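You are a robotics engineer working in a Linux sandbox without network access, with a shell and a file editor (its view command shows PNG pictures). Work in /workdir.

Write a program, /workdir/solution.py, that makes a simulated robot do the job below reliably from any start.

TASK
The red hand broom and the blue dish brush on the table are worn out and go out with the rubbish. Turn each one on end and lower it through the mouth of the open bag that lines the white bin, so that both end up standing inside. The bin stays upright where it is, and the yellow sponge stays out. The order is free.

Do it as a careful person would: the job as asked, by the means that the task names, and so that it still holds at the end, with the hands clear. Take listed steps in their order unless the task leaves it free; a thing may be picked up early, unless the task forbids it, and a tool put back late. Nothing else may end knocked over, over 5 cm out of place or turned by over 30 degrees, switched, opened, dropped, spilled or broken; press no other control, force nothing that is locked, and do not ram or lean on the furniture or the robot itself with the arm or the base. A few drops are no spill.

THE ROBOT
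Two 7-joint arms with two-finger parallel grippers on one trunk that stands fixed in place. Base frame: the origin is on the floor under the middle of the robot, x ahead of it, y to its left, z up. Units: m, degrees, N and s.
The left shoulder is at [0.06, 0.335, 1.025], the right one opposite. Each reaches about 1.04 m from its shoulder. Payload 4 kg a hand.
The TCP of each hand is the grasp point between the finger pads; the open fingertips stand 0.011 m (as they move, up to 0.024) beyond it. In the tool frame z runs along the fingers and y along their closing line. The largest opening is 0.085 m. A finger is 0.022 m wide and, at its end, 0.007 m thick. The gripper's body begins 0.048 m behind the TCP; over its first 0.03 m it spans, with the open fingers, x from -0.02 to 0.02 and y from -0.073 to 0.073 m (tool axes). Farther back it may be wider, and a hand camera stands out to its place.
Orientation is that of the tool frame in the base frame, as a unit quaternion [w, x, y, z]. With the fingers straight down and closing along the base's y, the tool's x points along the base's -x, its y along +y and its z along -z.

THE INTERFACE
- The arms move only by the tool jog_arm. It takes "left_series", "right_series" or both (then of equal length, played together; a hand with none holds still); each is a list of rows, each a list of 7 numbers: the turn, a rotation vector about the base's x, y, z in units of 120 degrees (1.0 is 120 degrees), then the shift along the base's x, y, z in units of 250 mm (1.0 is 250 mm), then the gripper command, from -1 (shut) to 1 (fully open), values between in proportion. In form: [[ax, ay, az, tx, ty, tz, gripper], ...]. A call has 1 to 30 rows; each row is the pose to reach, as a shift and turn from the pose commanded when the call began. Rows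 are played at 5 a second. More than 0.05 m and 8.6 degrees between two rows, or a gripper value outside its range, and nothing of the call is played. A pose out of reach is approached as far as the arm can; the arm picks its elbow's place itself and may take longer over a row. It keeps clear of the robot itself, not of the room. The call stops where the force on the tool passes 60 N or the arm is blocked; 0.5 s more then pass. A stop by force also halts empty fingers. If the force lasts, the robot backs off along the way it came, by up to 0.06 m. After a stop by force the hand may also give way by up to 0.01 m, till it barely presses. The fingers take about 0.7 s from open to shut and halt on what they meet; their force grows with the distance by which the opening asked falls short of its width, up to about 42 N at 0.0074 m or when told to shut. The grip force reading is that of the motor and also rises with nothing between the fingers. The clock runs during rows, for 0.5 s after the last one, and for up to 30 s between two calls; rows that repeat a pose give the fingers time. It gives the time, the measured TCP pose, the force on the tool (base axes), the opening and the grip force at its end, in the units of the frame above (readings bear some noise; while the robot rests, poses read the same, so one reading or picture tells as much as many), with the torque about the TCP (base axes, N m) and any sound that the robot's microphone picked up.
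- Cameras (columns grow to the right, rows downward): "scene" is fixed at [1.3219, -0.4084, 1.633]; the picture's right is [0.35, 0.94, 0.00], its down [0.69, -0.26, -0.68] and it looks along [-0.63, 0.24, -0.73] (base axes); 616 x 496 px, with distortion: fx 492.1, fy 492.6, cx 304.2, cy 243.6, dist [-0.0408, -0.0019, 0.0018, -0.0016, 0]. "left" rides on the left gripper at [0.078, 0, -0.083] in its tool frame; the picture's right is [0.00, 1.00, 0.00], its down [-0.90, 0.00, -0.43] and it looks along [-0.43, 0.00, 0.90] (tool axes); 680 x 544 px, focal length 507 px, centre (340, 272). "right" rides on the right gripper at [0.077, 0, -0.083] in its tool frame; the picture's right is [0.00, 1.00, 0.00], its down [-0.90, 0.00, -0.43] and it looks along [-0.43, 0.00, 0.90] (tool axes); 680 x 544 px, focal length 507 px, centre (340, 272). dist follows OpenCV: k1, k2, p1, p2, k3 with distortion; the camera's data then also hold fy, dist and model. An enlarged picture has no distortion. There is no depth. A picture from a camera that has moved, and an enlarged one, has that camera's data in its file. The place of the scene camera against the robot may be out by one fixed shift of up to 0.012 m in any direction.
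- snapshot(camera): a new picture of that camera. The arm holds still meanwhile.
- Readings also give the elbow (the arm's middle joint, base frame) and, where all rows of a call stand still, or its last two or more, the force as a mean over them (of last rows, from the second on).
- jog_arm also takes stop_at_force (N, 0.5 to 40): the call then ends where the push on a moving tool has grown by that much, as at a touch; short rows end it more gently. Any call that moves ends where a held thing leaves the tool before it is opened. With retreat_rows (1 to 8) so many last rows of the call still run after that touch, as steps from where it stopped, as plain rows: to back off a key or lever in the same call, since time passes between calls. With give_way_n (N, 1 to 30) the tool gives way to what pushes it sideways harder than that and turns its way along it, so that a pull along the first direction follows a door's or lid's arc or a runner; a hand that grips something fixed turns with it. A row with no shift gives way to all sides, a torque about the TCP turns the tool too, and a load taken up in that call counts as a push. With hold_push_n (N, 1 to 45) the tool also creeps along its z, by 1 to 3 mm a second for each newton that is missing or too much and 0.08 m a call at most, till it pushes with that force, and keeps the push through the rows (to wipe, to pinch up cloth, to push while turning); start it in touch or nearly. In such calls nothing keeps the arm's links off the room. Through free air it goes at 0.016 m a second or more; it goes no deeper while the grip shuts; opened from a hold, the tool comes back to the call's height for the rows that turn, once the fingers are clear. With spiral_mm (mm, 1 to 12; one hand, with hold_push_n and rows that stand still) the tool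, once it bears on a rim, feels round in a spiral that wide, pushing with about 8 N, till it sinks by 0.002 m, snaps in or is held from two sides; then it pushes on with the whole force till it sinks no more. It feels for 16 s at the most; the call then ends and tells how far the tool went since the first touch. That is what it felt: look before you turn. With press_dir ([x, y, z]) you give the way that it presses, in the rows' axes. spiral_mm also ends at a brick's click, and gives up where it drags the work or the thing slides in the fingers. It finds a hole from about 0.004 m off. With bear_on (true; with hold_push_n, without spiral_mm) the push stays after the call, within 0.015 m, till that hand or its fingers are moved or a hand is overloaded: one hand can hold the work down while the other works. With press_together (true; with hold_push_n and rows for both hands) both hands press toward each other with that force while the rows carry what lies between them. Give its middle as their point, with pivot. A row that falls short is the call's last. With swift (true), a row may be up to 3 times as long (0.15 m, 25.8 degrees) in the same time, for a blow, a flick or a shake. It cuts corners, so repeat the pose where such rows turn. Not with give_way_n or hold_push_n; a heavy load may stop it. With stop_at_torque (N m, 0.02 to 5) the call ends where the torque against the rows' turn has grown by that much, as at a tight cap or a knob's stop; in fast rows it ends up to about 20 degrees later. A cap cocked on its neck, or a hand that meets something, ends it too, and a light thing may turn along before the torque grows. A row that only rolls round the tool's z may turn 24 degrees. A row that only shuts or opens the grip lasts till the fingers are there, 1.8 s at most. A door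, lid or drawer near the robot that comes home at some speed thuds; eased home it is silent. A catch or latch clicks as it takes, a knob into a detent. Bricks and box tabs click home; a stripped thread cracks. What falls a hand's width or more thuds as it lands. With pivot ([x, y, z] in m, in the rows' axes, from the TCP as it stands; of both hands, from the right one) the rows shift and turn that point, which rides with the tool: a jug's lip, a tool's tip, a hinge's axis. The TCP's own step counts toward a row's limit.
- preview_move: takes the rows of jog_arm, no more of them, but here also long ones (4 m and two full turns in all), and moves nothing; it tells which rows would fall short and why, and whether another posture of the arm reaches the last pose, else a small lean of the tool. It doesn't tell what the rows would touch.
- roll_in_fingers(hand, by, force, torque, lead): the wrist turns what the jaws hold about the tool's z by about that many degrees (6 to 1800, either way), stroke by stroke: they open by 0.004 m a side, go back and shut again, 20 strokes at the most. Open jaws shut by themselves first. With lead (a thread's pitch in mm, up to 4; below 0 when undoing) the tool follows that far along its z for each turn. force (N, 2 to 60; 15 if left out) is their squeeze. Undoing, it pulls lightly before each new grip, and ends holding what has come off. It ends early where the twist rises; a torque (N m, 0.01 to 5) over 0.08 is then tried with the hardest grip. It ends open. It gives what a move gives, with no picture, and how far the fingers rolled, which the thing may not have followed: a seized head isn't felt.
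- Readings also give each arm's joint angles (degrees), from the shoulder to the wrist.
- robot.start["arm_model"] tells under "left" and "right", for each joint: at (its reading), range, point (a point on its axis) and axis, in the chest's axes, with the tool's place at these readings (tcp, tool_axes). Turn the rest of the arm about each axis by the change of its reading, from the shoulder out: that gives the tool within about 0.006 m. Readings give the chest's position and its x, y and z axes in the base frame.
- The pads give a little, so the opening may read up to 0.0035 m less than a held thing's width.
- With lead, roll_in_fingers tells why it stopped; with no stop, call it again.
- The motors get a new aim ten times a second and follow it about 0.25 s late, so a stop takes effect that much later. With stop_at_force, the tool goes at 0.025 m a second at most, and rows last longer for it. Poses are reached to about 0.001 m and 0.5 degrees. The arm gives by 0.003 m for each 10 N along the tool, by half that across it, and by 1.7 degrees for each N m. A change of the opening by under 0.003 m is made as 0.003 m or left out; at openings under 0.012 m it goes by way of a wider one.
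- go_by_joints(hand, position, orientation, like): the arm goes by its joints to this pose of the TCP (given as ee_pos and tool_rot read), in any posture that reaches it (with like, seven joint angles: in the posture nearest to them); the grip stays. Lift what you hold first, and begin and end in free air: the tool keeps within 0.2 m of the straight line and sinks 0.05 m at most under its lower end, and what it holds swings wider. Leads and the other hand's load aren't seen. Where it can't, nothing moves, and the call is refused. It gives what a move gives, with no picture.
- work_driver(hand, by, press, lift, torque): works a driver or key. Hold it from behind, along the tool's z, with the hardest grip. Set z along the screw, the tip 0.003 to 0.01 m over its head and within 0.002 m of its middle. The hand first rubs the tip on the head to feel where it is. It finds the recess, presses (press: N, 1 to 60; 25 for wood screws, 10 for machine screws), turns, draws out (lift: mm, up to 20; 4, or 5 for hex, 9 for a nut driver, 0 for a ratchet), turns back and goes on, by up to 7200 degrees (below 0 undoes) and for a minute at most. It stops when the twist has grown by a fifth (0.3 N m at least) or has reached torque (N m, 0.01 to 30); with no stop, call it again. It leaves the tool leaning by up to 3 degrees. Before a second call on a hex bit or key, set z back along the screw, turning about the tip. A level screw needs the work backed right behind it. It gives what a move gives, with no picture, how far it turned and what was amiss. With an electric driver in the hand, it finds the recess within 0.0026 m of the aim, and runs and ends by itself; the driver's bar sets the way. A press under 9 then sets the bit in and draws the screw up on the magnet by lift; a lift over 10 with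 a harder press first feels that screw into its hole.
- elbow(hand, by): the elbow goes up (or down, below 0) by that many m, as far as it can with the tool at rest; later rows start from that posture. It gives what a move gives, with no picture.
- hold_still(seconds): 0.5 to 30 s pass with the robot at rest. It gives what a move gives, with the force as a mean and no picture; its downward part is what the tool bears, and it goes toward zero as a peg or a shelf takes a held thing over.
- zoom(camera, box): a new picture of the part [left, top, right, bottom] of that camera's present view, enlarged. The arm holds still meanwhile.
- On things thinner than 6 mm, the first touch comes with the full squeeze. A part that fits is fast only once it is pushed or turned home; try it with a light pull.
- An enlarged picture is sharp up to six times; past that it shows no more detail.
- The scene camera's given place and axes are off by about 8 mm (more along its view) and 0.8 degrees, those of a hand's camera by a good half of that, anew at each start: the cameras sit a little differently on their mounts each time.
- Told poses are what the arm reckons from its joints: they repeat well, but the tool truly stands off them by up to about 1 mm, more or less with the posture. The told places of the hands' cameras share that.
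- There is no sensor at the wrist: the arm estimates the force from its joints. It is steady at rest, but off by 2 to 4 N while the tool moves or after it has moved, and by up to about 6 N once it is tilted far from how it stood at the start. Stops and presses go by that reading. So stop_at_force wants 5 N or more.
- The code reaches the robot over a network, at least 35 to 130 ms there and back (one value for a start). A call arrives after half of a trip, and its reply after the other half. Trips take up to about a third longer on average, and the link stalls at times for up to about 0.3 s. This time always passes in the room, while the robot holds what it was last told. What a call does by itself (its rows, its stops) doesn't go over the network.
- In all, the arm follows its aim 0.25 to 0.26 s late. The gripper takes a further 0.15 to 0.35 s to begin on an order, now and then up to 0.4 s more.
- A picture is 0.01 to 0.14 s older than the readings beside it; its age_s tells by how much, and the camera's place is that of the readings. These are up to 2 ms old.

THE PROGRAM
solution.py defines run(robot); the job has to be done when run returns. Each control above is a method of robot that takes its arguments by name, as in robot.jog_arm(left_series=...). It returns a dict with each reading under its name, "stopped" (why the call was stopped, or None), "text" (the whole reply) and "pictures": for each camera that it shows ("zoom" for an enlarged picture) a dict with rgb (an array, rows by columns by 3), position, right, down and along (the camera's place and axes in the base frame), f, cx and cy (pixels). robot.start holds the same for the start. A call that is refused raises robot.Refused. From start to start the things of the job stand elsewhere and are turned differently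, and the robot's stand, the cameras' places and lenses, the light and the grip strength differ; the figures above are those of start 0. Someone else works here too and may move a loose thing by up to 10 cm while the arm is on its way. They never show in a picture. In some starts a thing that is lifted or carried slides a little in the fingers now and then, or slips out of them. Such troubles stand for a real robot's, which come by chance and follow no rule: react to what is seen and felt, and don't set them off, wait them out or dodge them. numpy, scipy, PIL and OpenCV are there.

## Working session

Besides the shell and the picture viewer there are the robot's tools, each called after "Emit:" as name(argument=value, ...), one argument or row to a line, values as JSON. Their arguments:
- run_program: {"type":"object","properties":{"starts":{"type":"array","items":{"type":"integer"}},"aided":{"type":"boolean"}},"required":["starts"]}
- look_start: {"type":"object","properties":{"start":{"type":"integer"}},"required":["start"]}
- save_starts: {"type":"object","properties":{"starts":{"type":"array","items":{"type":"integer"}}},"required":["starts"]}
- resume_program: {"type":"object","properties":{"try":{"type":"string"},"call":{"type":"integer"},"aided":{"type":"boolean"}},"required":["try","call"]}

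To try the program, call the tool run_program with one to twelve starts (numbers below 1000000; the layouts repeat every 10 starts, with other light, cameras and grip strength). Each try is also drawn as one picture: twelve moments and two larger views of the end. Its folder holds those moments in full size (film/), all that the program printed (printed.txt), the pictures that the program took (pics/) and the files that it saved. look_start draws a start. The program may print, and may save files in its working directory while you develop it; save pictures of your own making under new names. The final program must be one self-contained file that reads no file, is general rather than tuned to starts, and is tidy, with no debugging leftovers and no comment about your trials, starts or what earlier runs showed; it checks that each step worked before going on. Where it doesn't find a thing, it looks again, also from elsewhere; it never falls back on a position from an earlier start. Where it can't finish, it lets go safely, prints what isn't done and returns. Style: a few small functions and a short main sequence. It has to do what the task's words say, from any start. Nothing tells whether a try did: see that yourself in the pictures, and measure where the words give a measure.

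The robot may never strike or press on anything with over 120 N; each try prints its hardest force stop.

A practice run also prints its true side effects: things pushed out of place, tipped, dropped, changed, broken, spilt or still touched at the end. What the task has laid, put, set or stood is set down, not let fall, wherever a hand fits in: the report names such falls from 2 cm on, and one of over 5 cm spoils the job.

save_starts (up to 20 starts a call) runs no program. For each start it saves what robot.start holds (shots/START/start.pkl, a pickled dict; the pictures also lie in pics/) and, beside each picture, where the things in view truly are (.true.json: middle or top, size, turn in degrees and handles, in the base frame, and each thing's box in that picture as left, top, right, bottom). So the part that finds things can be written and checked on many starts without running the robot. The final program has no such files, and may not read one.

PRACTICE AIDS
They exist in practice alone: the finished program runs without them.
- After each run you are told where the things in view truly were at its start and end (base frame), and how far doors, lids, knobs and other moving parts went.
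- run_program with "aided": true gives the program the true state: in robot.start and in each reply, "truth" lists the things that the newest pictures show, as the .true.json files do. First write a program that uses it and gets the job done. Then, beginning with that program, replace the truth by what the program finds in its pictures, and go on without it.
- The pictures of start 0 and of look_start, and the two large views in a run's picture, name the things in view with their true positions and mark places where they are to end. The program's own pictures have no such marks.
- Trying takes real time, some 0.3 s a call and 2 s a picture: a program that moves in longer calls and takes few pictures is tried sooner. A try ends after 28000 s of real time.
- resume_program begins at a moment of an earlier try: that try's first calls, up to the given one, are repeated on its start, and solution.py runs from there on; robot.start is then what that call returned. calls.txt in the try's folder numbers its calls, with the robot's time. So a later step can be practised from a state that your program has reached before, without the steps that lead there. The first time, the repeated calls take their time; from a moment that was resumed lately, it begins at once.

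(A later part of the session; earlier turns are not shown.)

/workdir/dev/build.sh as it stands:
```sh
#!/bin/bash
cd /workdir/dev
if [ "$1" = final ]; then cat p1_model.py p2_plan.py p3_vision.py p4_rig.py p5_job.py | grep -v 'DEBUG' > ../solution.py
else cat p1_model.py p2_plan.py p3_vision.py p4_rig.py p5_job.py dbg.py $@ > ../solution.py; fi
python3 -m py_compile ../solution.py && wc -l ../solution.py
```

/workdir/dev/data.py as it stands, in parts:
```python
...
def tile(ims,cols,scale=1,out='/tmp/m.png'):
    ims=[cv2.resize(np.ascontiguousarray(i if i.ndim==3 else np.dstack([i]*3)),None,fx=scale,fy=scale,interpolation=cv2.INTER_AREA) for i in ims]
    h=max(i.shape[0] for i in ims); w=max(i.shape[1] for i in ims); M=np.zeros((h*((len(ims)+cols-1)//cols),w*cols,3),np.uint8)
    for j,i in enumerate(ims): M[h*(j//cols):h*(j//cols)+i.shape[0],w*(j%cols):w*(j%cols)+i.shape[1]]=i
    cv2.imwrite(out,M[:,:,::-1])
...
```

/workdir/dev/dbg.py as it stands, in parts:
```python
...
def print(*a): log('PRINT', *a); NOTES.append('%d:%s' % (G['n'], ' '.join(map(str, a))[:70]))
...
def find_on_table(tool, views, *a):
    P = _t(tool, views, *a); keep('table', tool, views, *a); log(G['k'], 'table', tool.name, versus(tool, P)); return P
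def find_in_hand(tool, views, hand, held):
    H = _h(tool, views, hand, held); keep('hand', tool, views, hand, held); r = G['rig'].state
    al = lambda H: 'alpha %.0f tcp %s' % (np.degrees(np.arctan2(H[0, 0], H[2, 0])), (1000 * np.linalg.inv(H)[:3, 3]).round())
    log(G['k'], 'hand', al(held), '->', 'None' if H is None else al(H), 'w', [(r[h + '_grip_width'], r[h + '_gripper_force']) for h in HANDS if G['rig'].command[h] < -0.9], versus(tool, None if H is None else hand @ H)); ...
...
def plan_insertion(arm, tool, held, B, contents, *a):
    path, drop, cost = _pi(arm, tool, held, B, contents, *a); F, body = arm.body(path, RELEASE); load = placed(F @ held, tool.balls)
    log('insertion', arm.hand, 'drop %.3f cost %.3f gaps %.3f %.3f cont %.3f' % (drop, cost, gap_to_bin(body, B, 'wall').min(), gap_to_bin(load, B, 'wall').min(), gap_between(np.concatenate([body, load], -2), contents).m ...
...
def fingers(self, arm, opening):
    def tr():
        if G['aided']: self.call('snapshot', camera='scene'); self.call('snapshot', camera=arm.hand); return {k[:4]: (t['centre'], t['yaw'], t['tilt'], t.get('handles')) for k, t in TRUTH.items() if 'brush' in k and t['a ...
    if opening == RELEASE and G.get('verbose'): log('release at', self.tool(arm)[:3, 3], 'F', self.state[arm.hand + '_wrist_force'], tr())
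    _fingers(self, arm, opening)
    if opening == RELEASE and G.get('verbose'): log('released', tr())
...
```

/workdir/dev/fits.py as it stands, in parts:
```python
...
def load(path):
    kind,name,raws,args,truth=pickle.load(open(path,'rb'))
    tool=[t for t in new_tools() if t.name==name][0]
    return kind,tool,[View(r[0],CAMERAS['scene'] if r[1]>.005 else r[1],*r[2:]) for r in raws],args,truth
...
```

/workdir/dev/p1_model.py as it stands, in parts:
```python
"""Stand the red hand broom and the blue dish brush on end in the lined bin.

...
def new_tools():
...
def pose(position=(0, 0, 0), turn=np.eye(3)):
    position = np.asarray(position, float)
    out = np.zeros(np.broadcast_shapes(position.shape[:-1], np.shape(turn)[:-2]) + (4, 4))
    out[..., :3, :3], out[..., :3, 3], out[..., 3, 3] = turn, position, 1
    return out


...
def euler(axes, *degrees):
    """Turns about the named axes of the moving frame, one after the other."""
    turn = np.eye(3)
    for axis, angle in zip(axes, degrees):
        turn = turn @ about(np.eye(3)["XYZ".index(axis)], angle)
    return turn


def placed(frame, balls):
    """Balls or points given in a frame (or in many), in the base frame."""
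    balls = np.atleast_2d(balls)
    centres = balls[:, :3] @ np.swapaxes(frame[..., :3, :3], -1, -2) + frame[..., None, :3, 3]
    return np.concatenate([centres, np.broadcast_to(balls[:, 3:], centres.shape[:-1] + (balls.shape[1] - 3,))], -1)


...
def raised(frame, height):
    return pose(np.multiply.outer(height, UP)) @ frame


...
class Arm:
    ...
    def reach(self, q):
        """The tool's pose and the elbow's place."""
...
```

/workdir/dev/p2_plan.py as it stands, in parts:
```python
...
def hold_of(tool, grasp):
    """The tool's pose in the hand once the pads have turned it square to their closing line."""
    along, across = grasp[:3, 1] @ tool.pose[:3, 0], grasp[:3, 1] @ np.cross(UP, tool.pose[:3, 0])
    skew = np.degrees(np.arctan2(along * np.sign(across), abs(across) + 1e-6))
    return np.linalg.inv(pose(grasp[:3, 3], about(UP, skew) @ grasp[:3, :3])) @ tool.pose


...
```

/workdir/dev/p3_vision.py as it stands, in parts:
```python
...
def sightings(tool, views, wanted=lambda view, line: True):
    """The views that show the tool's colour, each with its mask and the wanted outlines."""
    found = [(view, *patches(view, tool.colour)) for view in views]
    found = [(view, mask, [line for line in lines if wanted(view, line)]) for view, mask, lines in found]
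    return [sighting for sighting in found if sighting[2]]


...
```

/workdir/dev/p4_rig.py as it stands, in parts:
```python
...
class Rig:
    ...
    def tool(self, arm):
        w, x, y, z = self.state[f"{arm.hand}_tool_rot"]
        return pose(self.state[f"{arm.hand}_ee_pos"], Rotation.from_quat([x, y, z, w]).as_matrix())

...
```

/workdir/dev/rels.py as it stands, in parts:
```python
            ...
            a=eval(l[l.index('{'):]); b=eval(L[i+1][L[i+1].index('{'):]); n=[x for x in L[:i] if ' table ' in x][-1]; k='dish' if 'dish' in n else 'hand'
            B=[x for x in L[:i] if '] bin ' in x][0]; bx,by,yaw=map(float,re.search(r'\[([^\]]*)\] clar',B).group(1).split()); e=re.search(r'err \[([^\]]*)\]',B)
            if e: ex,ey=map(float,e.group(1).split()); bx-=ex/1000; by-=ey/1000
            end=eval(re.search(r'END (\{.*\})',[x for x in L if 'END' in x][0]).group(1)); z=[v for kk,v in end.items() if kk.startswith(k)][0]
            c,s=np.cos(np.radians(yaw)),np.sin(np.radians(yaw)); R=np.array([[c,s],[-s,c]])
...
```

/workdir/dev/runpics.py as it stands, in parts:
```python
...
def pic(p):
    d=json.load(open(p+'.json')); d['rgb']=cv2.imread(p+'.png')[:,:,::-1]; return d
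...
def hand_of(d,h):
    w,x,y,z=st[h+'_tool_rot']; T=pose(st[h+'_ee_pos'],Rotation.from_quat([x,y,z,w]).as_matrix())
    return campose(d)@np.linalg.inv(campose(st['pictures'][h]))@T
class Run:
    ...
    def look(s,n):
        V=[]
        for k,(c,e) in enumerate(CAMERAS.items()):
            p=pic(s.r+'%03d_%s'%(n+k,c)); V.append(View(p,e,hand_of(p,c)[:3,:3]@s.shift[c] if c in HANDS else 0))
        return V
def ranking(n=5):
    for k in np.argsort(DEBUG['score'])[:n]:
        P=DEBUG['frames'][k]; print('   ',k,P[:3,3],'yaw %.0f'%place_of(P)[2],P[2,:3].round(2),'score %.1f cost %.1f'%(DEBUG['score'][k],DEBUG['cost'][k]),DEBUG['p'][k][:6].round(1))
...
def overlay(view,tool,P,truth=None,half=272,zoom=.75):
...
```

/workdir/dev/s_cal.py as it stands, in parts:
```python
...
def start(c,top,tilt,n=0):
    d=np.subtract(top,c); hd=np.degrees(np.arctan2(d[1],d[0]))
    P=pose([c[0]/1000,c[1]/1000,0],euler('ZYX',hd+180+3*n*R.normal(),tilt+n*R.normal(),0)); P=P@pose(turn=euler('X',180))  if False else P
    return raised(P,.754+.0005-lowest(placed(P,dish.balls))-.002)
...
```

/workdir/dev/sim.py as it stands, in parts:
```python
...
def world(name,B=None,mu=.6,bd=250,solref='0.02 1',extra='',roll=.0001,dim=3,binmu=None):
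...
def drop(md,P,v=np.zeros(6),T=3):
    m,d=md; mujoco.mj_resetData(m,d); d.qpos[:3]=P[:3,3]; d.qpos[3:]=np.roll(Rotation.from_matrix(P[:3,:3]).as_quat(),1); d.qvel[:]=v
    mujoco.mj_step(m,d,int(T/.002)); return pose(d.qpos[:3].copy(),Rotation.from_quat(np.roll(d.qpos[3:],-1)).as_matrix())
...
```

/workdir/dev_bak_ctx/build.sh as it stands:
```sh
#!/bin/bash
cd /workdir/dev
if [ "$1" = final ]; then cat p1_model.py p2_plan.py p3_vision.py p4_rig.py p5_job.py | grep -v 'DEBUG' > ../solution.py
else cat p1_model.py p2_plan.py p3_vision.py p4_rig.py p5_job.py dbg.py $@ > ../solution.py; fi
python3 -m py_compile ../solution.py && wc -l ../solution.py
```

```bash
cd /workdir; dev/build.sh >/dev/null; cat dev/t_rec.py | head -30; cat dev/fits.py; cat dev/t_hand.py; cat dev/t_ax.py; ls runs/*/fit_*hand.pkl | wc -l
```

```text
from t_route import *
import types
exec(open('p4_rig.py').read()); exec(open('p5_job.py').read())
st=look(3)[0]; job=Job(types.SimpleNamespace(start=st))
for a in job.rig.arms: job.rig.state[a.hand+'_joint angles']=lookout(a)
job.takers=lambda tool:[a for a in sorted(job.rig.arms,key=lambda a:a.side*(job.bin_pose[1,3]-tool.pose[1,3])) if not(job.i==0 and a.side>0)]
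def solve(c):
    i,k,P=c; x,y,yaw=LAY[i][0]; job.i=i; job.bin_pose=B=pose([x,y,0],euler('Z',yaw)); job.sponge=sponge(i); job.tools=new_tools(); tool=job.tools[k]; o=outcome(P,B,tool)
    if o not in('ok','lean','far'): return
    tool.pose=P; t=time.time(); near=(beyond_lining(placed(P,tool.balls),B)).min()
    for n in range(4):
        try: plan=job.next_step(tool)
        except DeadEnd: n=-1-n; break
        drag=plan.func.__name__=='drag'; plan=plan.args[1:]
        if drag: tool.pose=plan[3]@tool.pose; continue
        if len(plan)==3: break
        tool.pose=plan[3]@hold_of(tool,plan[1])
    return o,n,time.time()-t,'L%d %s %s %s yaw %.0f tilt %.0f slope %.0f near %.3f'%(i,tool.name[:4],o,P[:3,3],place_of(P)[2],np.degrees(np.arccos(P[2,2])),np.degrees(np.arcsin(P[2,0])),near)
if __name__=='__main__':
    L=pickle.load(open('/tmp/landings.pkl','rb')); L=[c for j,c in enumerate(L) if j%int(sys.argv[1])==0]
    R=[r for r in Pool(2).map(solve,L,4) if r]
    for o in('ok','lean','far'): print(o,dict(zip(*map(list,np.unique([r[1] for r in R if r[0]==o],return_counts=True)))),'t max %.0f'%max([r[2] for r in R if r[0]==o]+[0]))
    print('\n'.join([r[3]+' %d t%.0f'%r[1:3] for r in R if r[1]<0 or r[1]>2][:25]))
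from data import *
import time,sys
import os
DEBUG={}; exec(os.environ.get("P",""))
for f in ('p1_model','p2_plan','p3_vision'): exec(open('/tmp/p2_old.py' if f=='p2_plan' and os.environ.get('OLD') else '/workdir/dev/'+f+'.py').read())
def load(path):
    kind,name,raws,args,truth=pickle.load(open(path,'rb'))
    tool=[t for t in new_tools() if t.name==name][0]
    return kind,tool,[View(r[0],CAMERAS['scene'] if r[1]>.005 else r[1],*r[2:]) for r in raws],args,truth
def fit(kind,tool,views,args):
    if kind=='table': return find_on_table(tool,views,*args)
    if kind=='bin': return find_in_bin(tool,views,*args)
    H=find_in_hand(tool,views,*args); return None if H is None else args[0]@H
def overlay(view,tool,P,truth=None,half=272,zoom=.75):
    im=np.uint8(255*(np.clip(np.exp(view.tones)-3,0,255)/255)**.6); im=cv2.resize(im,None,fx=zoom,fy=zoom)
    for l in patches(view,tool.colour)[1]:
        l=(l*zoom).astype(int); im[l[:,1],l[:,0]]=(0,255,0)
    def pr(p):
        d=(np.atleast_2d(p)[:,:3]-view.position)@view.matrix.T; return d[:,:2]/d[:,2:]*zoom,d[:,2]
    c=None
    if P is not None:
        B=placed(P,tool.plastic); uv,z=pr(B); m=np.zeros(im.shape[:2],np.uint8)
        for (u,v),zz,r in zip(uv,z,B[:,3]):
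            if zz>.01 and abs(u)<5000 and abs(v)<5000: cv2.circle(m,(int(u*8),int(v*8)),int(8*zoom*507*r/zz),1,-1,8,3)
        for l in cv2.findContours(m,cv2.RETR_EXTERNAL,cv2.CHAIN_APPROX_NONE)[0]: im[l[:,0,1],l[:,0,0]]=(255,255,0)
        c=pr(P[:3,3])[0][0]
    if truth:
        c=pr(truth['centre'])[0][0]
        if abs(c).max()<5000: cv2.drawMarker(im,tuple(int(x) for x in c),(255,0,255),0,12)
    h=int(half*zoom)
    if c is None: c=np.array(im.shape[1::-1])/2
    u,w=np.clip(c,0,np.array(im.shape[1::-1])-1).astype(int)
    return np.pad(im,((h,h),(h,h),(0,0)))[w:w+2*h,u:u+2*h].copy()
if __name__=='__main__':
    ims=[]
    for p in sys.argv[1:]:
        p=glob.glob('/workdir/runs/'+p+'*')[0]
        kind,tool,views,args,truth=load(p); P=fit(kind,tool,views,args)
        print(p,None if P is None else P[:3,3],truth and truth['centre'],DEBUG['p'][DEBUG['best']], [v.raw[2] if hasattr(v,'raw') else 0 for v in views])
        ims+=[overlay(v,tool,P,truth) for v in views[:3]]
    tile(ims,3)
from fits import *
from multiprocessing import Pool
def one(p):
    kind,tool,views,(hand,held),t=load(p)
    if not t or t['centre'][2]<.75 or (hand[2,2]<-.3 and hand[2,0]>0 and .93<hand[2,3]<1.05 and abs((hand@held)[2,0])>.8): return
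    hp=(-.065,0,-.006) if tool.name[0]=='d' else (-.086,0,.024)
    def err(P):
        c=P[:3,3]-t['centre']; h=placed(P,hp)[0]-t['handles'][0]; f=1000*(c+(c-h)*1.5); ax=f@P[:3,0]; return abs(ax),np.linalg.norm(f-ax*P[:3,0])
    H=find_in_hand(tool,views,hand,held); d,a=(0,0) if H is None else apart(np.linalg.inv(H),np.linalg.inv(held))
    return p[14:-9],err(hand@held),err(hand@(held if H is None else H)),err(hand@(H if d>.016 or a>6 else held)),'%s %.0f>%.0f/%.0f'%(tool.name[0],*[np.degrees(np.arccos((hand@X)[2,2])) for X in(held,held if H is None else H)],t['tilt']),a
if __name__=='__main__':
    R=[r for r in Pool(2).map(one,sorted(glob.glob('/workdir/runs/02[3-9]*/fit_*_hand.pkl'))) if r]; R=[r for r in R if r[1][1]<90 and r[1][0]<40]
    for k,n in((1,'prior'),(2,'fit'),(3,'used')): print(n,np.percentile([r[k] for r in R],[50,90,97,100],axis=0).T.round().astype(int).tolist(),end=' ')
    print(len(R),[r[0] for r in R if r[3][1]>r[1][1]+15])
    if 'v' in sys.argv: print(' | '.join('%s %d>%d %s'%(r[0].replace('start','').replace('fit_',''),r[1][1],r[3][1],r[4]) for r in R if max(r[1][1],r[3][1])>17 or r[5]>25))
from fits import *
from multiprocessing import Pool
def one(p):
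    kind,name,raws,args,t=pickle.load(open(p,'rb'))
    if not t or len(raws)>3 or t['centre'][2]<.75: return
    kind,tool,views,args,t=load(p); near=min(np.linalg.norm(v.position-t['centre']) for v in views)<.3
    if kind=='table' and not near and hash(p[-14:].encode().hex().__len__()) and int(p.split('fit_')[1].split('_')[0])%3: return
    P=fit(kind,tool,views,args)
    if P is None: return
    h=1000*(placed(P,(-.065,0,-.006) if tool.name[0]=='d' else (-.086,0,.024))[0]-t['handles'][0])
    if np.abs(h).max()>40: return kind+tool.name[0]+' *'[int(near)],None,p
    return kind+tool.name[0]+' *'[int(near)],np.r_[h@P[:3,:3],np.degrees(np.arccos(P[2,2]))-t['tilt']],p
if __name__=='__main__':
    F=sorted(sum([glob.glob('/workdir/runs/%s/fit_*_%s.pkl'%(a,k)) for a in('037*','039*','029*') for k in sys.argv[1].split(',')],[]))
    R=[r for r in Pool(2).map(one,F,4) if r]
    for k in sorted({r[0] for r in R}):
        E=np.array([r[1] for r in R if r[0]==k and r[1] is not None]); print(k,len(E),'bad',sum(r[0]==k and r[1] is None for r in R),'roll>30',(abs(E[:,3])>30).sum(),'mean',E.mean(0).round(1),'sd',E.std(0).round(1),'p95',np.percentile(abs(E),95,0).round(1),'max',abs(E).max(0).round(0))
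    if len(sys.argv)>2:
        for r in R:
            if r[1] is None or abs(r[1][3])>30 or abs(r[1][1:3]).max()>5: print(r[0],r[2][14:],None if r[1] is None else r[1].round())
681
```

```bash
cd /workdir/dev; export OMP_NUM_THREADS=1 OPENBLAS_NUM_THREADS=1; cat > t_60.py <<'E'
from runpics import *
ims=[]
def al(H): return 'alpha %.0f tcp %s roll %.0f'%(np.degrees(np.arctan2(H[0,0],H[2,0])),(1000*np.linalg.inv(H)[:3,3]).round(),np.degrees(np.arctan2(H[1,2],H[1,1])))
for name,seq,roll,B in (('044_start60',(29,33,42),0,pose([.747,-.259,0],euler('Z',88))),('044_start68',(164,168,174,180),150,pose([.793,.034,0],euler('Z',3)))):
    r=Run(name); tool=new_tools()[0]
    V=r.look(seq[0]-(7 if roll==0 else 6)); tool.pose=find_on_table(tool,V,B); print(tool.pose[:3,3],tool.pose[2,:3])
    hand=hand_of(pic(r.r+'%03d_right'%(seq[0]+1)),'right'); held=hold_of(tool,hand); print(al(held))
    for n in seq:
        V=r.look(n); hand=hand_of(pic(r.r+'%03d_right'%(n+1)),'right'); held=find_in_hand(tool,V,hand,held); print(n,al(held),(1000*held[:3,3]).round(),len(sightings(tool,V))); ranking(3)
    ims+=[overlay(v,tool,hand@held) for v in V]
    arm=job.rig.arms[1]; path,drop,cost=plan_insertion(arm,tool,held,B,np.zeros((0,4))); F=arm.reach(path[-1])[0]; print('cost',cost,'corner',DEBUG['corner'],DEBUG['costs'],'tcp',F[:3,3],'c',(F@held)[:3,3],'foot',placed(F@held,(.13,0,.01)), 'tilt',np.degrees(np.arccos((F@held)[2,2])))
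tile(ims,3)
E
python3 t_60.py
```

```text
[ 0.693 -0.541  0.77 ] [0. 0. 1.]
alpha -43 tcp [-97.   1.   5.] roll 0
29 alpha -42 tcp [-94.   1.   1.] roll -0 [-62.  -1.  71.] 3
    3 [ 0.691 -0.539  0.773] yaw -34 [-0.02  0.01  1.  ] score 21.8 cost 36.0 [-0.2  0.1 -0.6 -0.   0.1  0.1]
    0 [ 0.691 -0.539  0.772] yaw -34 [-0.03  0.01  1.  ] score 21.9 cost 36.1 [-0.2  0.1 -0.6  0.   0.1  0.1]
    5 [ 0.692 -0.538  0.778] yaw -33 [0.03 0.   1.  ] score 26.7 cost 37.7 [-0.3  0.1 -0.6 -0.2  1.2 -0.2]
33 alpha -31 tcp [-94.   1.   3.] roll -1 [-46.   2.  82.] 3
    3 [ 0.691 -0.535  0.811] yaw -33 [-0.21  0.02  0.98] score 17.8 cost 32.8 [ 0.2  0.2  0.1 -0.5  0.7 -0.2]
    0 [ 0.691 -0.535  0.811] yaw -33 [-0.21  0.03  0.98] score 17.8 cost 32.8 [ 0.2  0.2  0.1 -0.5  0.7 -0.2]
    13 [ 0.69  -0.536  0.809] yaw -33 [-0.22  0.02  0.98] score 20.5 cost 32.6 [ 0.3  0.2  0.2 -0.4 -0.6 -0.1]
42 alpha -33 tcp [-95.   0.   5.] roll -0 [-48.   2.  82.] 2
    3 [ 0.699 -0.251  1.268] yaw -9 [-0.97  0.14 -0.18] score 22.6 cost 37.4 [ 0.2  0.1  0.2  0.  -0.2  0.1]
    0 [ 0.7   -0.25   1.268] yaw -7 [-0.97  0.14 -0.19] score 22.9 cost 37.4 [ 0.2  0.1  0.2  0.  -0.1  0.1]
    7 [ 0.698 -0.264  1.268] yaw -54 [-0.99  0.02  0.15] score 28.3 cost 38.0 [ 0.1  0.1 -0.  -0.1  0.6  0.1]
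cost 0.04048197361487008 corner [ 0.826 -0.152] [0.041 0.04  0.043 0.041] tcp [ 0.779 -0.193  0.97 ] c [ 0.768 -0.203  0.876] foot [[ 0.742 -0.228  0.751]] tilt 78.19093508056476
[ 0.683 -0.32   0.77 ] [-0.001  0.013  1.   ]
alpha -43 tcp [-98.   0.   4.] roll -0
164 alpha -42 tcp [-98.   0.   4.] roll -0 [-62.  -1.  76.] 2
    0 [ 0.682 -0.321  0.769] yaw -65 [-0.02  0.01  1.  ] score -0.7 cost 12.1 [-0.1 -0.   0.   0.1  0.1  0.1]
    3 [ 0.682 -0.321  0.769] yaw -65 [-0.02  0.01  1.  ] score -0.5 cost 12.1 [-0.1 -0.   0.   0.2  0.1  0.1]
    8 [ 0.685 -0.319  0.778] yaw -64 [0.06 0.01 1.  ] score 3.9 cost 13.3 [-0.1  0.  -0.2 -0.2  1.1 -0.3]
168 alpha -36 tcp [-100.    0.    7.] roll 0 [-53.  -4.  85.] 2
    3 [ 0.678 -0.321  0.815] yaw -67 [-0.13 -0.    0.99] score -4.8 cost 9.0 [ 0.1 -0.   0.4  0.4  0.4  0.2]
    0 [ 0.678 -0.321  0.815] yaw -67 [-0.14 -0.    0.99] score -4.8 cost 9.1 [ 0.1 -0.   0.4  0.4  0.4  0.2]
    4 [ 0.674 -0.321  0.81 ] yaw -64 [-0.1   1.   -0.02] score -1.6 cost 9.7 [ 0.1 -0.   0.1 -0.5  0.3 -0.2]
174 alpha -36 tcp [-99.   0.   1.] roll 0 [-57.  -5.  81.] 3
    0 [0.747 0.025 1.266] yaw 39 [-0.95  0.06 -0.3 ] score 19.7 cost 24.0 [-0.5  0.  -0.5  0.2 -0.   0.1]
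    3 [0.747 0.025 1.266] yaw 39 [-0.95  0.06 -0.3 ] score 19.9 cost 24.0 [-0.5  0.  -0.5  0.2 -0.   0.1]
    9 [0.74  0.024 1.259] yaw 10 [-0.99 -0.13 -0.1 ] score 21.1 cost 25.2 [-0.6 -0.  -0.1 -0.3  0.6 -0.4]
180 alpha -41 tcp [-99.   0.   1.] roll 0 [-64.  -4.  75.] 3
    3 [ 0.765 -0.007  1.269] yaw 61 [-0.95 -0.26 -0.17] score 9.4 cost 21.8 [ 0.  -0.1 -0.  -0.2 -0.4 -0.2]
    0 [ 0.765 -0.007  1.269] yaw 61 [-0.95 -0.26 -0.18] score 9.5 cost 21.8 [ 0.  -0.  -0.  -0.2 -0.4 -0.2]
    5 [ 0.765 -0.007  1.269] yaw 61 [-0.95 -0.26 -0.17] score 12.7 cost 22.6 [ 0.  -0.1  0.  -0.1  1.  -0.3]
cost 0.044088663809208416 corner [0.679 0.103] [0.052 0.048 0.044 0.051] tcp [0.772 0.071 0.974] c [0.772 0.055 0.876] foot [[0.768 0.024 0.75 ]] tilt 80.90227990995203
```

View /tmp/m.png

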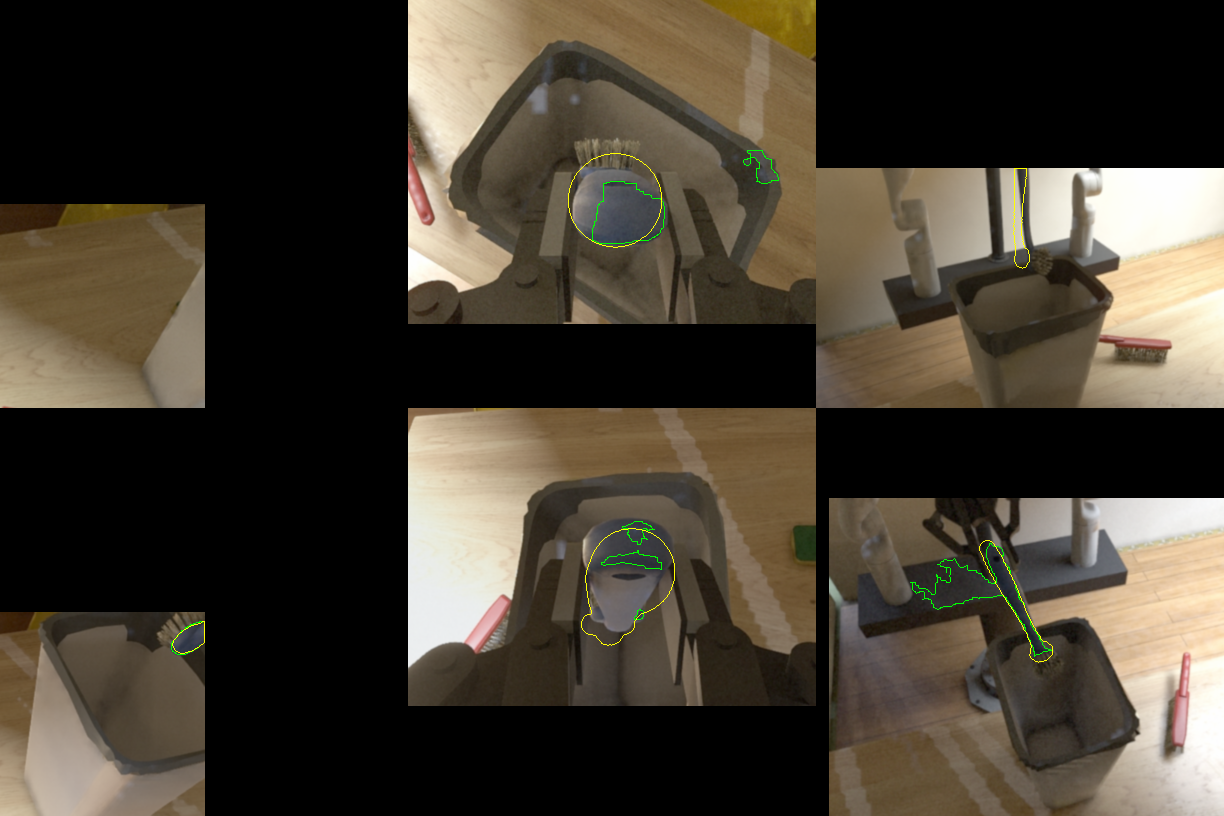

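```bash
cd /workdir/dev; export OMP_NUM_THREADS=1 OPENBLAS_NUM_THREADS=1; grep -l "release at" ../runs/*/log.txt | wc -l; cat > relset.py <<'E'
import glob,re,numpy as np
from fits import *
def full(c,yaw,tilt,h):
    "pose from centre, heading of x, tilt of z and handle point"
    d=np.subtract(h[0],c); best=None
    for pitch in np.arange(30,90.01,.5):
      for yw in (yaw,):
        R=euler('ZYX',yw,pitch,np.arange(0,360,2.))
        e=np.linalg.norm(R@np.array([-.065,0,-.006])-d,axis=-1)*1000+abs(np.degrees(np.arccos(R[:,2,2]))-tilt)
        k=e.argmin()
        if best is None or e[k]<best[0]: best=(e[k],R[k])
    return pose(c,best[1]),best[0]
def cases():
  out=[]
  for f in sorted(glob.glob('/workdir/runs/*/log.txt')):
    L=open(f).read().split('\n')
    for i,l in enumerate(L):
        if 'release at' not in l or '{' not in l: continue
        try:
            a=eval(l[l.index('{'):]); b=eval(L[i+1][L[i+1].index('{'):]); n=[x for x in L[:i] if ' table ' in x][-1]
            if 'dish' not in n: continue
            B=[x for x in L[:i] if '] bin ' in x][0]; bx,by,yaw=map(float,re.search(r'\[([^\]]*)\] clar',B).group(1).split()); e=re.search(r'err \[([^\]]*)\]',B)
            if e: ex,ey=map(float,e.group(1).split()); bx-=ex/1000; by-=ey/1000
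            Bp=np.linalg.inv(pose([bx,by,0],euler('Z',yaw)))
            P,e=full(*a['dish']); ins=[x for x in L[i:] if 'inbin dish' in x]
            end=eval(re.search(r'END (\{.*\})',[x for x in L if 'END' in x][0]).group(1))['dish brush']
            out.append((f[14:-8].replace('start',''),Bp@P,placed(Bp,end[0])[0],placed(Bp,end[2][0])[0],e))
        except Exception as ex: pass
  return out
if __name__=='__main__':
  C=cases()
  for n,P,c,h,e in C:
    foot=placed(P,(.12,0,0))[0]; top=placed(P,(-.1,0,0))[0]
    print(n,'foot',(1000*foot[:2]).round(),'top',(1000*top[:2]).round(),'bristles %4.0f'%np.degrees(np.arctan2(-P[1,2],-P[0,2])),'fwd %3.0f side %3.0f'%(np.degrees(np.arcsin(P[2,2])),np.degrees(np.arcsin(P[2,1]))),'-> c',(1000*c[:2]).round(),'h',(1000*h[:2]).round(),'z %.3f'%c[2],'e %.0f'%e)
  pickle.dump(C,open('/tmp/rel.pkl','wb'))
E
python3 relset.py; python3 -c "
import pickle;s=pickle.load(open('/workdir/shots/3/start.pkl','rb'));print(s['arm_model']['left']['range'])"; cat t_route.py | head -20; cat t_ins4.py | head -30
```

```text
36
023_0 foot [ 48. -11.] top [ 71. -37.] bristles  -41 fwd   9 side  -1 -> c [ 78. -38.] h [ 98. -55.] z 0.877 e 1
023_1 foot [ 23. -13.] top [ 49. -35.] bristles  -33 fwd   9 side  -1 -> c [ 64. -43.] h [ 91. -62.] z 0.873 e 1
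023_2 foot [-44.   3.] top [-58. -20.] bristles -141 fwd   7 side   2 -> c [  0. -31.] h [ 57. -52.] z 0.810 e 1
023_4 foot [39. -2.] top [ 76. -35.] bristles  -33 fwd  13 side  -2 -> c [ 68. -47.] h [ 92. -63.] z 0.873 e 1
023_5 foot [-48.  -1.] top [-76. -30.] bristles -144 fwd  10 side   2 -> c [-75. -37.] h [-94. -58.] z 0.875 e 1
023_7 foot [  5. -24.] top [ 30. -41.] bristles  -28 fwd   8 side  -1 -> c [ 57. -25.] h [ 87. -36.] z 0.872 e 1
028_1 foot [ -1. -53.] top [ 43. -27.] bristles -145 fwd -13 side   1 -> c [ 5. -2.] h [59. 29.] z 0.796 e 1
028_2 foot [-28. -45.] top [-82. -22.] bristles  -17 fwd -15 side   2 -> c [-7. -9.] h [-59.  27.] z 0.802 e 1
029_0 foot [ 50. -12.] top [ 69. -34.] bristles  -31 fwd   7 side  -3 -> c [  2. -50.] h [-55. -65.] z 0.820 e 1
029_1 foot [  2. -18.] top [ 35. -36.] bristles  -35 fwd  10 side   1 -> c [ 55. -30.] h [ 87. -40.] z 0.872 e 0
029_13 foot [ 5. 17.] top [-47.  46.] bristles   -2 fwd -14 side   7 -> c [-61.  43.] h [-90.  60.] z 0.858 e 1
029_7 foot [-36. -27.] top [ -1. -45.] bristles  -35 fwd  10 side   1 -> c [ 33. -49.] h [ 75. -62.] z 0.862 e 1
029_8 foot [46.  3.] top [67. 28.] bristles   39 fwd   8 side   1 -> c [88. 54.] h [103.  67.] z 0.868 e 1
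037_0 foot [29.  3.] top [ 73. -39.] bristles  -35 fwd  16 side  -2 -> c [ 69. -32.] h [ 94. -52.] z 0.873 e 1
037_1 foot [-36. -17.] top [ 17. -38.] bristles  -42 fwd  14 side   5 -> c [  2. -33.] h [ 60. -52.] z 0.824 e 1
037_13 foot [ 33. -17.] top [66. 19.] bristles   39 fwd  12 side   2 -> c [65. 32.] h [90. 57.] z 0.870 e 1
037_17 foot [-18.  -8.] top [ 27. -33.] bristles  -35 fwd  13 side   1 -> c [ 0. -4.] h [ 56. -36.] z 0.801 e 1
037_2 foot [13.  7.] top [-28. -19.] bristles -135 fwd  12 side  -3 -> c [-39. -38.] h [-78. -59.] z 0.862 e 0
037_7 foot [-60. -24.] top [-11. -45.] bristles  -44 fwd  13 side   5 -> c [ -0. -39.] h [ 57. -55.] z 0.827 e 1
037_8 foot [ 44. -26.] top [73. 30.] bristles  -72 fwd -12 side  11 -> c [77. 31.] h [97. 55.] z 0.861 e 1
037_9 foot [58. -7.] top [78. 40.] bristles  -84 fwd -12 side   6 -> c [84. 43.] h [99. 63.] z 0.865 e 1
039_1 foot [-23.   7.] top [-19. -44.] bristles  -57 fwd  12 side  -6 -> c [-69. -19.] h [-88. -53.] z 0.854 e 1
039_17 foot [-21.   7.] top [-18. -39.] bristles  -52 fwd  10 side  -7 -> c [ -5. -55.] h [ -5. -67.] z 0.870 e 1
039_2 foot [32. -6.] top [ 14. -11.] bristles -114 fwd   3 side  -4 -> c [70. 38.] h [92. 60.] z 0.861 e 1
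039_27 foot [-27.  -2.] top [-25. -47.] bristles  -53 fwd  10 side  -7 -> c [-18. -57.] h [-19. -70.] z 0.870 e 1
039_7 foot [-22.   6.] top [-17. -49.] bristles  -51 fwd  12 side  -8 -> c [-77. -37.] h [-98. -57.] z 0.861 e 1
045_60 foot [27.  5.] top [ 66. -31.] bristles  -40 fwd  14 side  -0 -> c [ 66. -32.] h [ 90. -56.] z 0.872 e 1
[[-175.0, 175.0], [-126.0, 126.0], [-175.0, 175.0], [2.0, 145.0], [-175.0, 175.0], [-117.0, 117.0], [-175.0, 175.0]]
from sim2 import *
from multiprocessing import Pool
def draw(img,arm,path,tool,held,B):
    F=arm.reach(path)[0]; S=330
    top=lambda p:(int(230-p[1]*S),int(290-(p[0]-.35)*S)); side=lambda p:(int(470+(p[0]-.45)*S),int(290-(p[2]-.7)*S))
    cv2.rectangle(img,top((.57,.65)),top((1.15,-.65)),(120,120,120)); cv2.line(img,side((.57,0,.75)),side((1.1,0,.75)),(120,120,120)); cv2.line(img,side((.57,0,1.11)),side((1.1,0,1.11)),(60,60,120))
    for p in placed(B,rim_line(0)): cv2.circle(img,top(p),1,(255,255,255))
    for i,f in enumerate(F[::2]):
        e=placed(f@held,[(-.13,0,0),(.13,0,0)]); c=(255,10*i,0)
        for pr in (top,side): cv2.line(img,pr(e[0]),pr(e[1]),c,1); cv2.circle(img,pr(e[1]),3,c,-1)
CASES=((0,0,1,None),(0,1,1,None),(1,0,1,None),(3,1,0,None),(8,0,1,(.69,-.29,63)),(9,0,1,None),(6,0,1,None),(4,1,0,(.66,.43,0)))
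def setup(case):
    i,k,h,tp=case; st,v=look(i); arm=Arm(HANDS[h],st); x,y,yaw=LAY[i][0]; B=pose([x,y,0],euler('Z',yaw)); tool=new_tools()[k]; x,y,yaw=tp or LAY[i][2-k]
    tool.pose=pose([x,y,(.77,.789)[k]],euler('Z',yaw)); room=Room(B,sponge(i)); g,q=plan_end_grasp(arm,tool,room); held=np.linalg.inv(g)@tool.pose
    q0=posture_for(arm,raised(g,LIFT),[q]); q1=plan_insertion(arm,tool,held,B,np.zeros((0,4)))[0][0]; return arm,tool,held,B,room,q0,q1
def outcome(E,B,tool):
    c=E[:3,3]
    if beyond_lining(c,B)<0 and c[2]<1.05: return 'in' if c[2]>.845 else 'flat'
    if c[2]>1: return 'rim'
    if c[0]<.58 or abs(c[1])>.66: return 'floor'
from t_ins import *
for i,dx in ((1,0.003),(2,0),(8,0),(6,0),(0,0),(3,0),(4,0),(9,0)):
    st,v=look(i); arms=[Arm(h,st) for h in HANDS]; tools=new_tools(); x,y,yaw=LAY[i][0]; B=pose([x+dx,y,0],euler('Z',yaw))
    d,b=tools; d.pose=pose([.7,0,.77]); cont=show(arms[1],d,np.linalg.inv(end_grasps(d)[0])@d.pose,B,np.zeros((0,4)),'L%d'%i)
    for roll in (0,90,180):
        b.pose=pose([.7,0,0])@b.rest(roll); H=np.linalg.inv(end_grasps(b)[0]@pose(turn=euler('Y',-4)))@b.pose
        show(arms[int(i==0)],b,H,B,cont,'%3d'%roll)
```

```bash
cd /workdir/dev; export OMP_NUM_THREADS=1 OPENBLAS_NUM_THREADS=1; cat > s_fit.py <<'E'
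from sim import *
from relset import full
from multiprocessing import Pool
C=pickle.load(open('/tmp/rel.pkl','rb'))
def add(n,B,a,c,h):
    Bi=np.linalg.inv(pose([*B[:2],0],euler('Z',B[2]))); C.append((n,Bi@full(*a)[0],placed(Bi,c)[0],placed(Bi,h)[0],0))
add('60',(.75,-.261,88),([0.769,-0.197,0.878],-13.0,92,[[0.77,-0.191,0.943]]),[0.74,-0.261,0.793],[0.708,-0.315,0.81])
add('68',(.793,.034,3),([0.867,0.061,0.877],103.0,89,[[0.876,0.051,0.941]]),[0.795,0.023,0.797],[0.74,-.015,0.81])
def mk(mu,bd,sr,wall,rb=.025,z0=-.0195,roll=.0001,dim=3):
    cap=lambda a,b,r:'<geom type="capsule" fromto="%g %g %g %g %g %g" size="%g" density="900"/>'%(*a,*b,r)
    k=[(-.116,0,-.011),(-.05,0,-.004),(0,0,.006),(.05,0,.014),(.09,0,.012)]
    g=''.join(cap(a,b,r) for a,b,r in zip(k,k[1:],(.0095,.009,.007,.007)))+'<geom type="cylinder" pos=".1 0 .012" size=".022 .0072" density="900"/><geom type="cylinder" pos=".1 0 %g" size="%g %g" density="%g"/>'%((z0+.0045)/2,rb,(.0045-z0)/2,bd)
    import sim; old=sim.geoms; sim.geoms=lambda *a:g
    md=world('dish',pose(),mu=mu,solref=sr,roll=roll,dim=dim); sim.geoms=old; return md
def ground(md,P):
    m,d=md
    for dz in np.arange(-.006,.012,.0005):
        Q=raised(P,dz); d.qpos[:3]=Q[:3,3]; d.qpos[3:]=np.roll(Rotation.from_matrix(Q[:3,:3]).as_quat(),1); mujoco.mj_forward(m,d)
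        if d.ncon==0: break
    return Q
def ev(p):
    md=mk(*p); R=np.random.default_rng(0); e=[]; bad=[]
    for n,P,c,h,_ in C:
        k=[]
        for _ in range(3):
            E=drop(md,ground(md,P@pose(turn=euler('XYZ',*R.normal(size=3)*.7))),T=3); k.append((np.linalg.norm(E[:2,3]-c[:2])+np.linalg.norm(placed(E,(-.065,0,-.006))[0,:2]-h[:2]),(E[2,3]>.845)==(c[2]>.845)))
        k=np.mean(k,0); e.append(k)
        if k[1]<.5: bad.append(n)
    e=np.array(e); return p,np.mean(np.minimum(e[:,0],.1))*500,e[:,1].mean(),bad
if __name__=='__main__':
    ps=list(product((.15,.22,.3,.45),(150,500),('0.02 1','0.006 1'),(0,),(.025,.022),(-.0195,)))
    for r in sorted(Pool(2).map(ev,ps),key=lambda r:r[1])[:12]: print(r[0],'%.1f %.2f'%r[1:3],r[3])
E
time python3 s_fit.py
```

```text
(0.22, 150, '0.02 1', 0, 0.022, -0.0195) 34.7 0.70 ['023_0', '023_5', '028_1', '028_2', '029_7', '029_8', '039_2', '60', '68']
(0.22, 150, '0.006 1', 0, 0.022, -0.0195) 35.6 0.67 ['023_0', '023_5', '028_1', '028_2', '029_7', '029_8', '039_2', '045_60', '60', '68']
(0.22, 150, '0.006 1', 0, 0.025, -0.0195) 36.9 0.61 ['023_0', '023_1', '023_5', '023_7', '028_2', '029_7', '029_8', '039_2', '045_60', '60', '68']
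(0.22, 500, '0.006 1', 0, 0.022, -0.0195) 37.4 0.71 ['023_5', '028_1', '028_2', '029_7', '029_8', '037_1', '037_17', '60', '68']
(0.22, 150, '0.02 1', 0, 0.025, -0.0195) 37.6 0.55 ['023_0', '023_1', '023_5', '023_7', '028_1', '028_2', '029_7', '029_8', '037_17', '039_2', '045_60', '60', '68']
(0.22, 500, '0.02 1', 0, 0.022, -0.0195) 37.8 0.69 ['023_2', '023_5', '028_1', '028_2', '029_0', '029_7', '037_1', '037_17', '60', '68']
(0.15, 150, '0.02 1', 0, 0.022, -0.0195) 37.9 0.46 ['023_0', '023_1', '023_4', '023_5', '023_7', '029_1', '029_13', '029_7', '029_8', '037_0', '037_2', '039_17', '039_2', '045_60', '60', '68']
(0.3, 150, '0.02 1', 0, 0.025, -0.0195) 38.3 0.66 ['023_2', '028_1', '028_2', '029_0', '029_7', '037_1', '037_17', '037_7', '60', '68']
(0.3, 150, '0.02 1', 0, 0.022, -0.0195) 38.5 0.69 ['023_2', '028_1', '028_2', '029_0', '037_1', '037_17', '037_7', '60', '68']
(0.3, 150, '0.006 1', 0, 0.022, -0.0195) 38.6 0.69 ['023_2', '028_1', '028_2', '029_0', '037_1', '037_17', '037_7', '60', '68']
(0.22, 500, '0.02 1', 0, 0.025, -0.0195) 38.7 0.67 ['023_0', '023_2', '023_5', '028_1', '028_2', '029_7', '029_8', '037_1', '037_17', '60', '68']
(0.3, 150, '0.006 1', 0, 0.025, -0.0195) 38.8 0.68 ['023_2', '028_1', '028_2', '029_0', '029_7', '037_1', '037_17', '60', '68']
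real	0m52.847s
user	1m42.542s
sys	0m0.117s
```

```bash
cd /workdir/dev; export OMP_NUM_THREADS=1 OPENBLAS_NUM_THREADS=1; cat > t_alpha.py <<'E'
from fits import *
from relset import full
from multiprocessing import Pool
def ang(H): return np.degrees([np.arctan2(H[0,0],H[2,0]),np.arcsin(H[1,0])])
def one(p):
    kind,name,raws,(hand,held),t=pickle.load(open(p,'rb'))
    if not t or name[0]!=sys.argv[2] or hand[2,3]<1.22 or t['centre'][2]<1.1: return
    kind,tool,views,(hand,held),t=load(p)
    if name[0]=='d':
        P,e=full(t['centre'],t['yaw'],t['tilt'],t['handles']); T=np.linalg.inv(hand)@P
    else:
        d=np.subtract(t['centre'],t['handles'][0]); P=None
    H=find_in_hand(tool,views,hand,held); H=held if H is None else H
    if P is None:
        f=lambda v:np.degrees([np.arctan2(v[0],v[2]),np.arcsin(v[1]/np.linalg.norm(v))])
        return p[14:-9].replace('start','').replace('fit_',''),f(d@hand[:3,:3]),f(held[:3,:3]@(.086,0,-.024)),f(H[:3,:3]@(.086,0,-.024)),len(sightings(tool,views)),0,(hand@H)[:3,3]-t['centre']
    return p[14:-9].replace('start','').replace('fit_',''),ang(T),ang(held),ang(H),len(sightings(tool,views)),e,(hand@H)[:3,3]-t['centre']
if __name__=='__main__':
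    R=[r for r in Pool(2).map(one,sorted(glob.glob('/workdir/runs/%s/fit_*_hand.pkl'%sys.argv[1]))) if r]
    if 'v' in sys.argv:
      for r in R: print(r[0],'true',r[1].round(),'prior',r[2].round(),'err',(r[3]-r[1]).round(1),r[4],'e%.0f'%r[5],(1000*r[6]).round())
    E=np.array([r[3]-r[1] for r in R]); print(len(R),'mean',E.mean(0),'sd',E.std(0),'p90',np.percentile(abs(E),90,0),'max',abs(E).max(0),'true side sd',np.std([r[1][1] for r in R]))
E
python3 t_alpha.py '0[234]*' d v | cut -c1-120
```

```text
022_1/06 true [-47.  -1.] prior [-46.  -1.] err [ 1.8 -0.8] 3 e1 [-5. -0. 17.]
022_3/06 true [-48.  -1.] prior [-48.  -1.] err [-2.   0.5] 3 e1 [ 1. -1.  4.]
023_0/06 true [-43.   0.] prior [-48.  -0.] err [ 0.2 -0.3] 2 e1 [2. 2. 0.]
023_1/06 true [-49.   1.] prior [-19.  -1.] err [ 2.9 -0.4] 2 e0 [-0.  2. 17.]
023_1/07 true [-48.   0.] prior [-48.  -0.] err [ 2.6 -0.7] 3 e1 [-3. -0. 13.]
023_13/06 true [-46.  -0.] prior [-47.  -0.] err [ 0.  -0.4] 3 e1 [-5. -1.  8.]
023_2/13 true [-48.   0.] prior [-46.   1.] err [ 0.9 -0.2] 3 e1 [-2.  1.  5.]
023_4/06 true [-48.  -1.] prior [-47.  -0.] err [ 1.5 -0.5] 2 e1 [-1.  3.  7.]
023_5/14 true [-48.  -0.] prior [-46.   0.] err [0.9 0. ] 2 e1 [-2.  1. 12.]
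023_6/06 true [-48.   0.] prior [-46.  -0.] err [ 2.3 -0.5] 3 e1 [-5.  1. 27.]
023_7/10 true [-48.  -1.] prior [-47.  -1.] err [ 0.9 -0.3] 3 e1 [-4.  1.  9.]
023_8/18 true [-52.   0.] prior [-54.  -0.] err [17.6 -1.7] 3 e1 [ 9. -2. 31.]
023_9/19 true [-49.  -0.] prior [-45.   0.] err [ 3.6 -0.3] 2 e1 [-7. -1. 25.]
028_1/39 true [-44.   5.] prior [-48.  -2.] err [-0.8 -7.3] 3 e1 [-3.  2.  2.]
028_2/21 true [-53.  -5.] prior [-56.  -0.] err [-1.2  7.4] 3 e0 [ 1. -3.  1.]
029_0/06 true [-42.  -0.] prior [-48.   0.] err [-0.2  0.6] 2 e0 [-1. -1.  4.]
029_1/06 true [-47.  -0.] prior [-48.  -0.] err [ 1.7 -0.5] 3 e1 [-1.  1.  6.]
029_13/100 true [-36.   6.] prior [-34.   3.] err [ 1.9 -2.8] 3 e1 [-4.  2. 11.]
029_13/101 true [-36.   5.] prior [-34.   3.] err [ 1.9 -2.8] 3 e1 [-4.  1. 11.]
029_13/99 true [-35.   6.] prior [-48.  -0.] err [ 1.1 -3.5] 3 e1 [-6.  2.  9.]
029_7/14 true [-47.  -2.] prior [-48.   0.] err [1.  0.2] 3 e1 [-0.  2.  4.]
029_8/24 true [-46.  -0.] prior [-48.   0.] err [ 1.8 -0.3] 3 e0 [-3. -0. 12.]
037_0/09 true [-48.  -2.] prior [-47.  -1.] err [0.5 0.4] 2 e2 [-0.  2.  3.]
037_1/06 true [-48.  -0.] prior [-47.  -0.] err [ 2.1 -0.5] 3 e1 [-1.  1.  5.]
037_13/20 true [-48.  -1.] prior [-48.  -0.] err [ 0.1 -0. ] 3 e1 [-4.  0.  5.]
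037_17/14 true [-50.   1.] prior [-50.   1.] err [-0.2 -1.3] 3 e2 [-7. -2. 13.]
037_2/11 true [-49.   0.] prior [-51.   0.] err [ 0.9 -0.1] 3 e0 [-2.  0.  6.]
037_7/11 true [-47.  -1.] prior [-50.   1.] err [0.7 0.1] 3 e1 [-2.  1.  6.]
037_8/50 true [-47.   6.] prior [-42.   4.] err [ 0.4 -2.5] 3 e0 [-1.  3.  3.]
037_9/19 true [-34.   5.] prior [-49.   0.] err [-2.3 -4.3] 2 e1 [-10.  -0.   6.]
037_9/20 true [-33.   5.] prior [-38.   1.] err [-1.6 -3.7] 2 e1 [-4.  1.  7.]
039_1/06 true [-43.  -1.] prior [-42.  -1.] err [ 1.4 -0. ] 3 e1 [-1.  1.  8.]
039_17/14 true [-43.   0.] prior [-42.   0.] err [ 1.7 -1.2] 3 e1 [-2.  2. 13.]
039_2/14 true [-34.   0.] prior [-34.   1.] err [-0.   0.3] 3 e1 [-2.  1.  2.]
039_27/17 true [-42.  -1.] prior [-42.  -0.] err [ 1.4 -0. ] 2 e1 [1. 3. 6.]
039_7/12 true [-45.   0.] prior [-44.  -0.] err [-0.4 -0.8] 3 e1 [-6.  1. 13.]
043_1/25 true [-38.  -1.] prior [-43.  -0.] err [1.1 0.9] 3 e1 [1. 0. 5.]
045_60/06 true [-36.   0.] prior [-39.  -1.] err [ 1.4 -0.7] 2 e1 [-1.  3. 12.]
38 mean [ 1.25  -0.745] sd [2.975 2.08 ] p90 [2.368 3.588] max [17.581  7.356] true side sd 2.481306435569599
```

```bash
cd /workdir/dev; export OMP_NUM_THREADS=1 OPENBLAS_NUM_THREADS=1; cp p2_plan.py /tmp/p2_old.py; mkdir -p bak044; cp p?_*.py dbg.py bak044/; cat t_ins.py | head -30; python3 fits.py 023_start8/fit_18; grep -n "LAY" data.py | head -3
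```

```text
from t_tool import *
def rest_pose(tool,P,corner):
    ends=placed(P,[(tool.balls[:,0].max(),0,.01),(tool.balls[:,0].min(),0,.01)]); f=ends[0]; L=np.linalg.norm(ends[1]-f); d=corner-f[:2]
    R=Rotation.align_vectors([np.r_[d,np.sqrt(L*L-d@d)]],[ends[1]-f])[0].as_matrix(); return pose(f,R)@pose(-f)@P
def show(a,tool,held,B,cont,label):
    t=time.time(); path,drop,cost=plan_insertion(a,tool,held,B,cont); F,body=a.body(path,RELEASE); load=placed(F@held,tool.balls); P=F[-1]@held; c=DEBUG['corner']
    R=rest_pose(tool,P,c); loc=lambda p:(1000*(p[:2]-B[:2,3])@B[:2,:2]).round(); foot=placed(P,(tool.balls[:,0].max(),0,.01))[0]
    off=np.degrees(np.angle(complex(*-P[:2,0])/complex(*(c-foot[:2])))); hd=np.degrees(np.angle(complex(*F[-1][:2,2])/complex(*(c-foot[:2]))))
    print('%s %-5s %-5s drop %2.0f cost %.3f gaps %2.0f %2.0f cont %3.0f corner %s foot %s lean %2.0f side %3.0f fwd %3.0f off %3.0f hand %4.0f final %2.0f step %2.0f'%(label,tool.name[:4],a.hand,1000*drop,cost,1000*gap_to_bin(body,B,'wall').min(),1000*gap_to_bin(load,B,'wall').min(),1000*gap_between(np.concatenate([body,load],-2),cont).min(),np.sign(loc(c)),loc(foot),np.degrees(np.arccos(-P[2,0])),np.degrees(np.arcsin(P[2,1])),np.degrees(np.arcsin(P[2,2])),off,hd,np.degrees(np.arccos(-R[2,0])),np.abs(np.diff(path,axis=0)).max()))
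    return placed(R,tool.balls)
if __name__=='__main__':
  for i in (0,1,2,3,4,5,6,8,9):
    st,v=look(i); arms=[Arm(h,st) for h in HANDS]; tools=new_tools(); x,y,yaw=LAY[i][0]; B=pose([x,y,0],euler('Z',yaw)); H=[]
    for tool,(x,y,yaw),z in zip(tools,LAY[i][:0:-1],(.77,.789)):
        tool.pose=pose([x,y,z],euler('Z',yaw)); H.append(np.linalg.inv(end_grasps(tool)[0])@tool.pose)
    show(arms[0],tools[0],H[0],B,np.zeros((0,4)),'L%d'%i)
    cont=show(arms[1],tools[0],H[0],B,np.zeros((0,4)),'L%d'%i)
    for a in arms: show(a,tools[1],H[1],B,cont,'  ')
/workdir/runs/023_start8/fit_18_hand.pkl [0.793 0.032 1.286] [0.784, 0.034, 1.255] [ 0.242  0.006  0.604  0.287 -0.014  0.151  0.005 -0.     0.006 -0.145 -0.08   0.024 -0.066  0.408  0.21 ] [0, 0, 0]
3:LAY={0:((.75,-.261,88),(.679,.07,58),(.70,-.542,-34)),1:((.825,0,90),(.715,.399,18),(.772,-.419,-2)),2:((.812,.079,-5),(.67,.431,-107),(.75,-.147,178)),3:((.715,.143,180),(.741,.443,-30),(.731,-.364,-5)),4:((.655,-.001,115),(.686,.455,116),(.702,-.308,-14)),5:((.732,-.069,173),(.757,.546,-88),(.67,-.459,100)),6:((.775,0,90),(.669,.596,-116),(.735,-.418,-38)),7:((.825,0,90),(.886,.31,-93),(.801,-.3,-87)),8:((.793,.034,3),(.726,.385,-30),(.752,-.209,-164)),9:((.663,-.079,176),(.77,.186,116),(.634,-.408,31))}
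```

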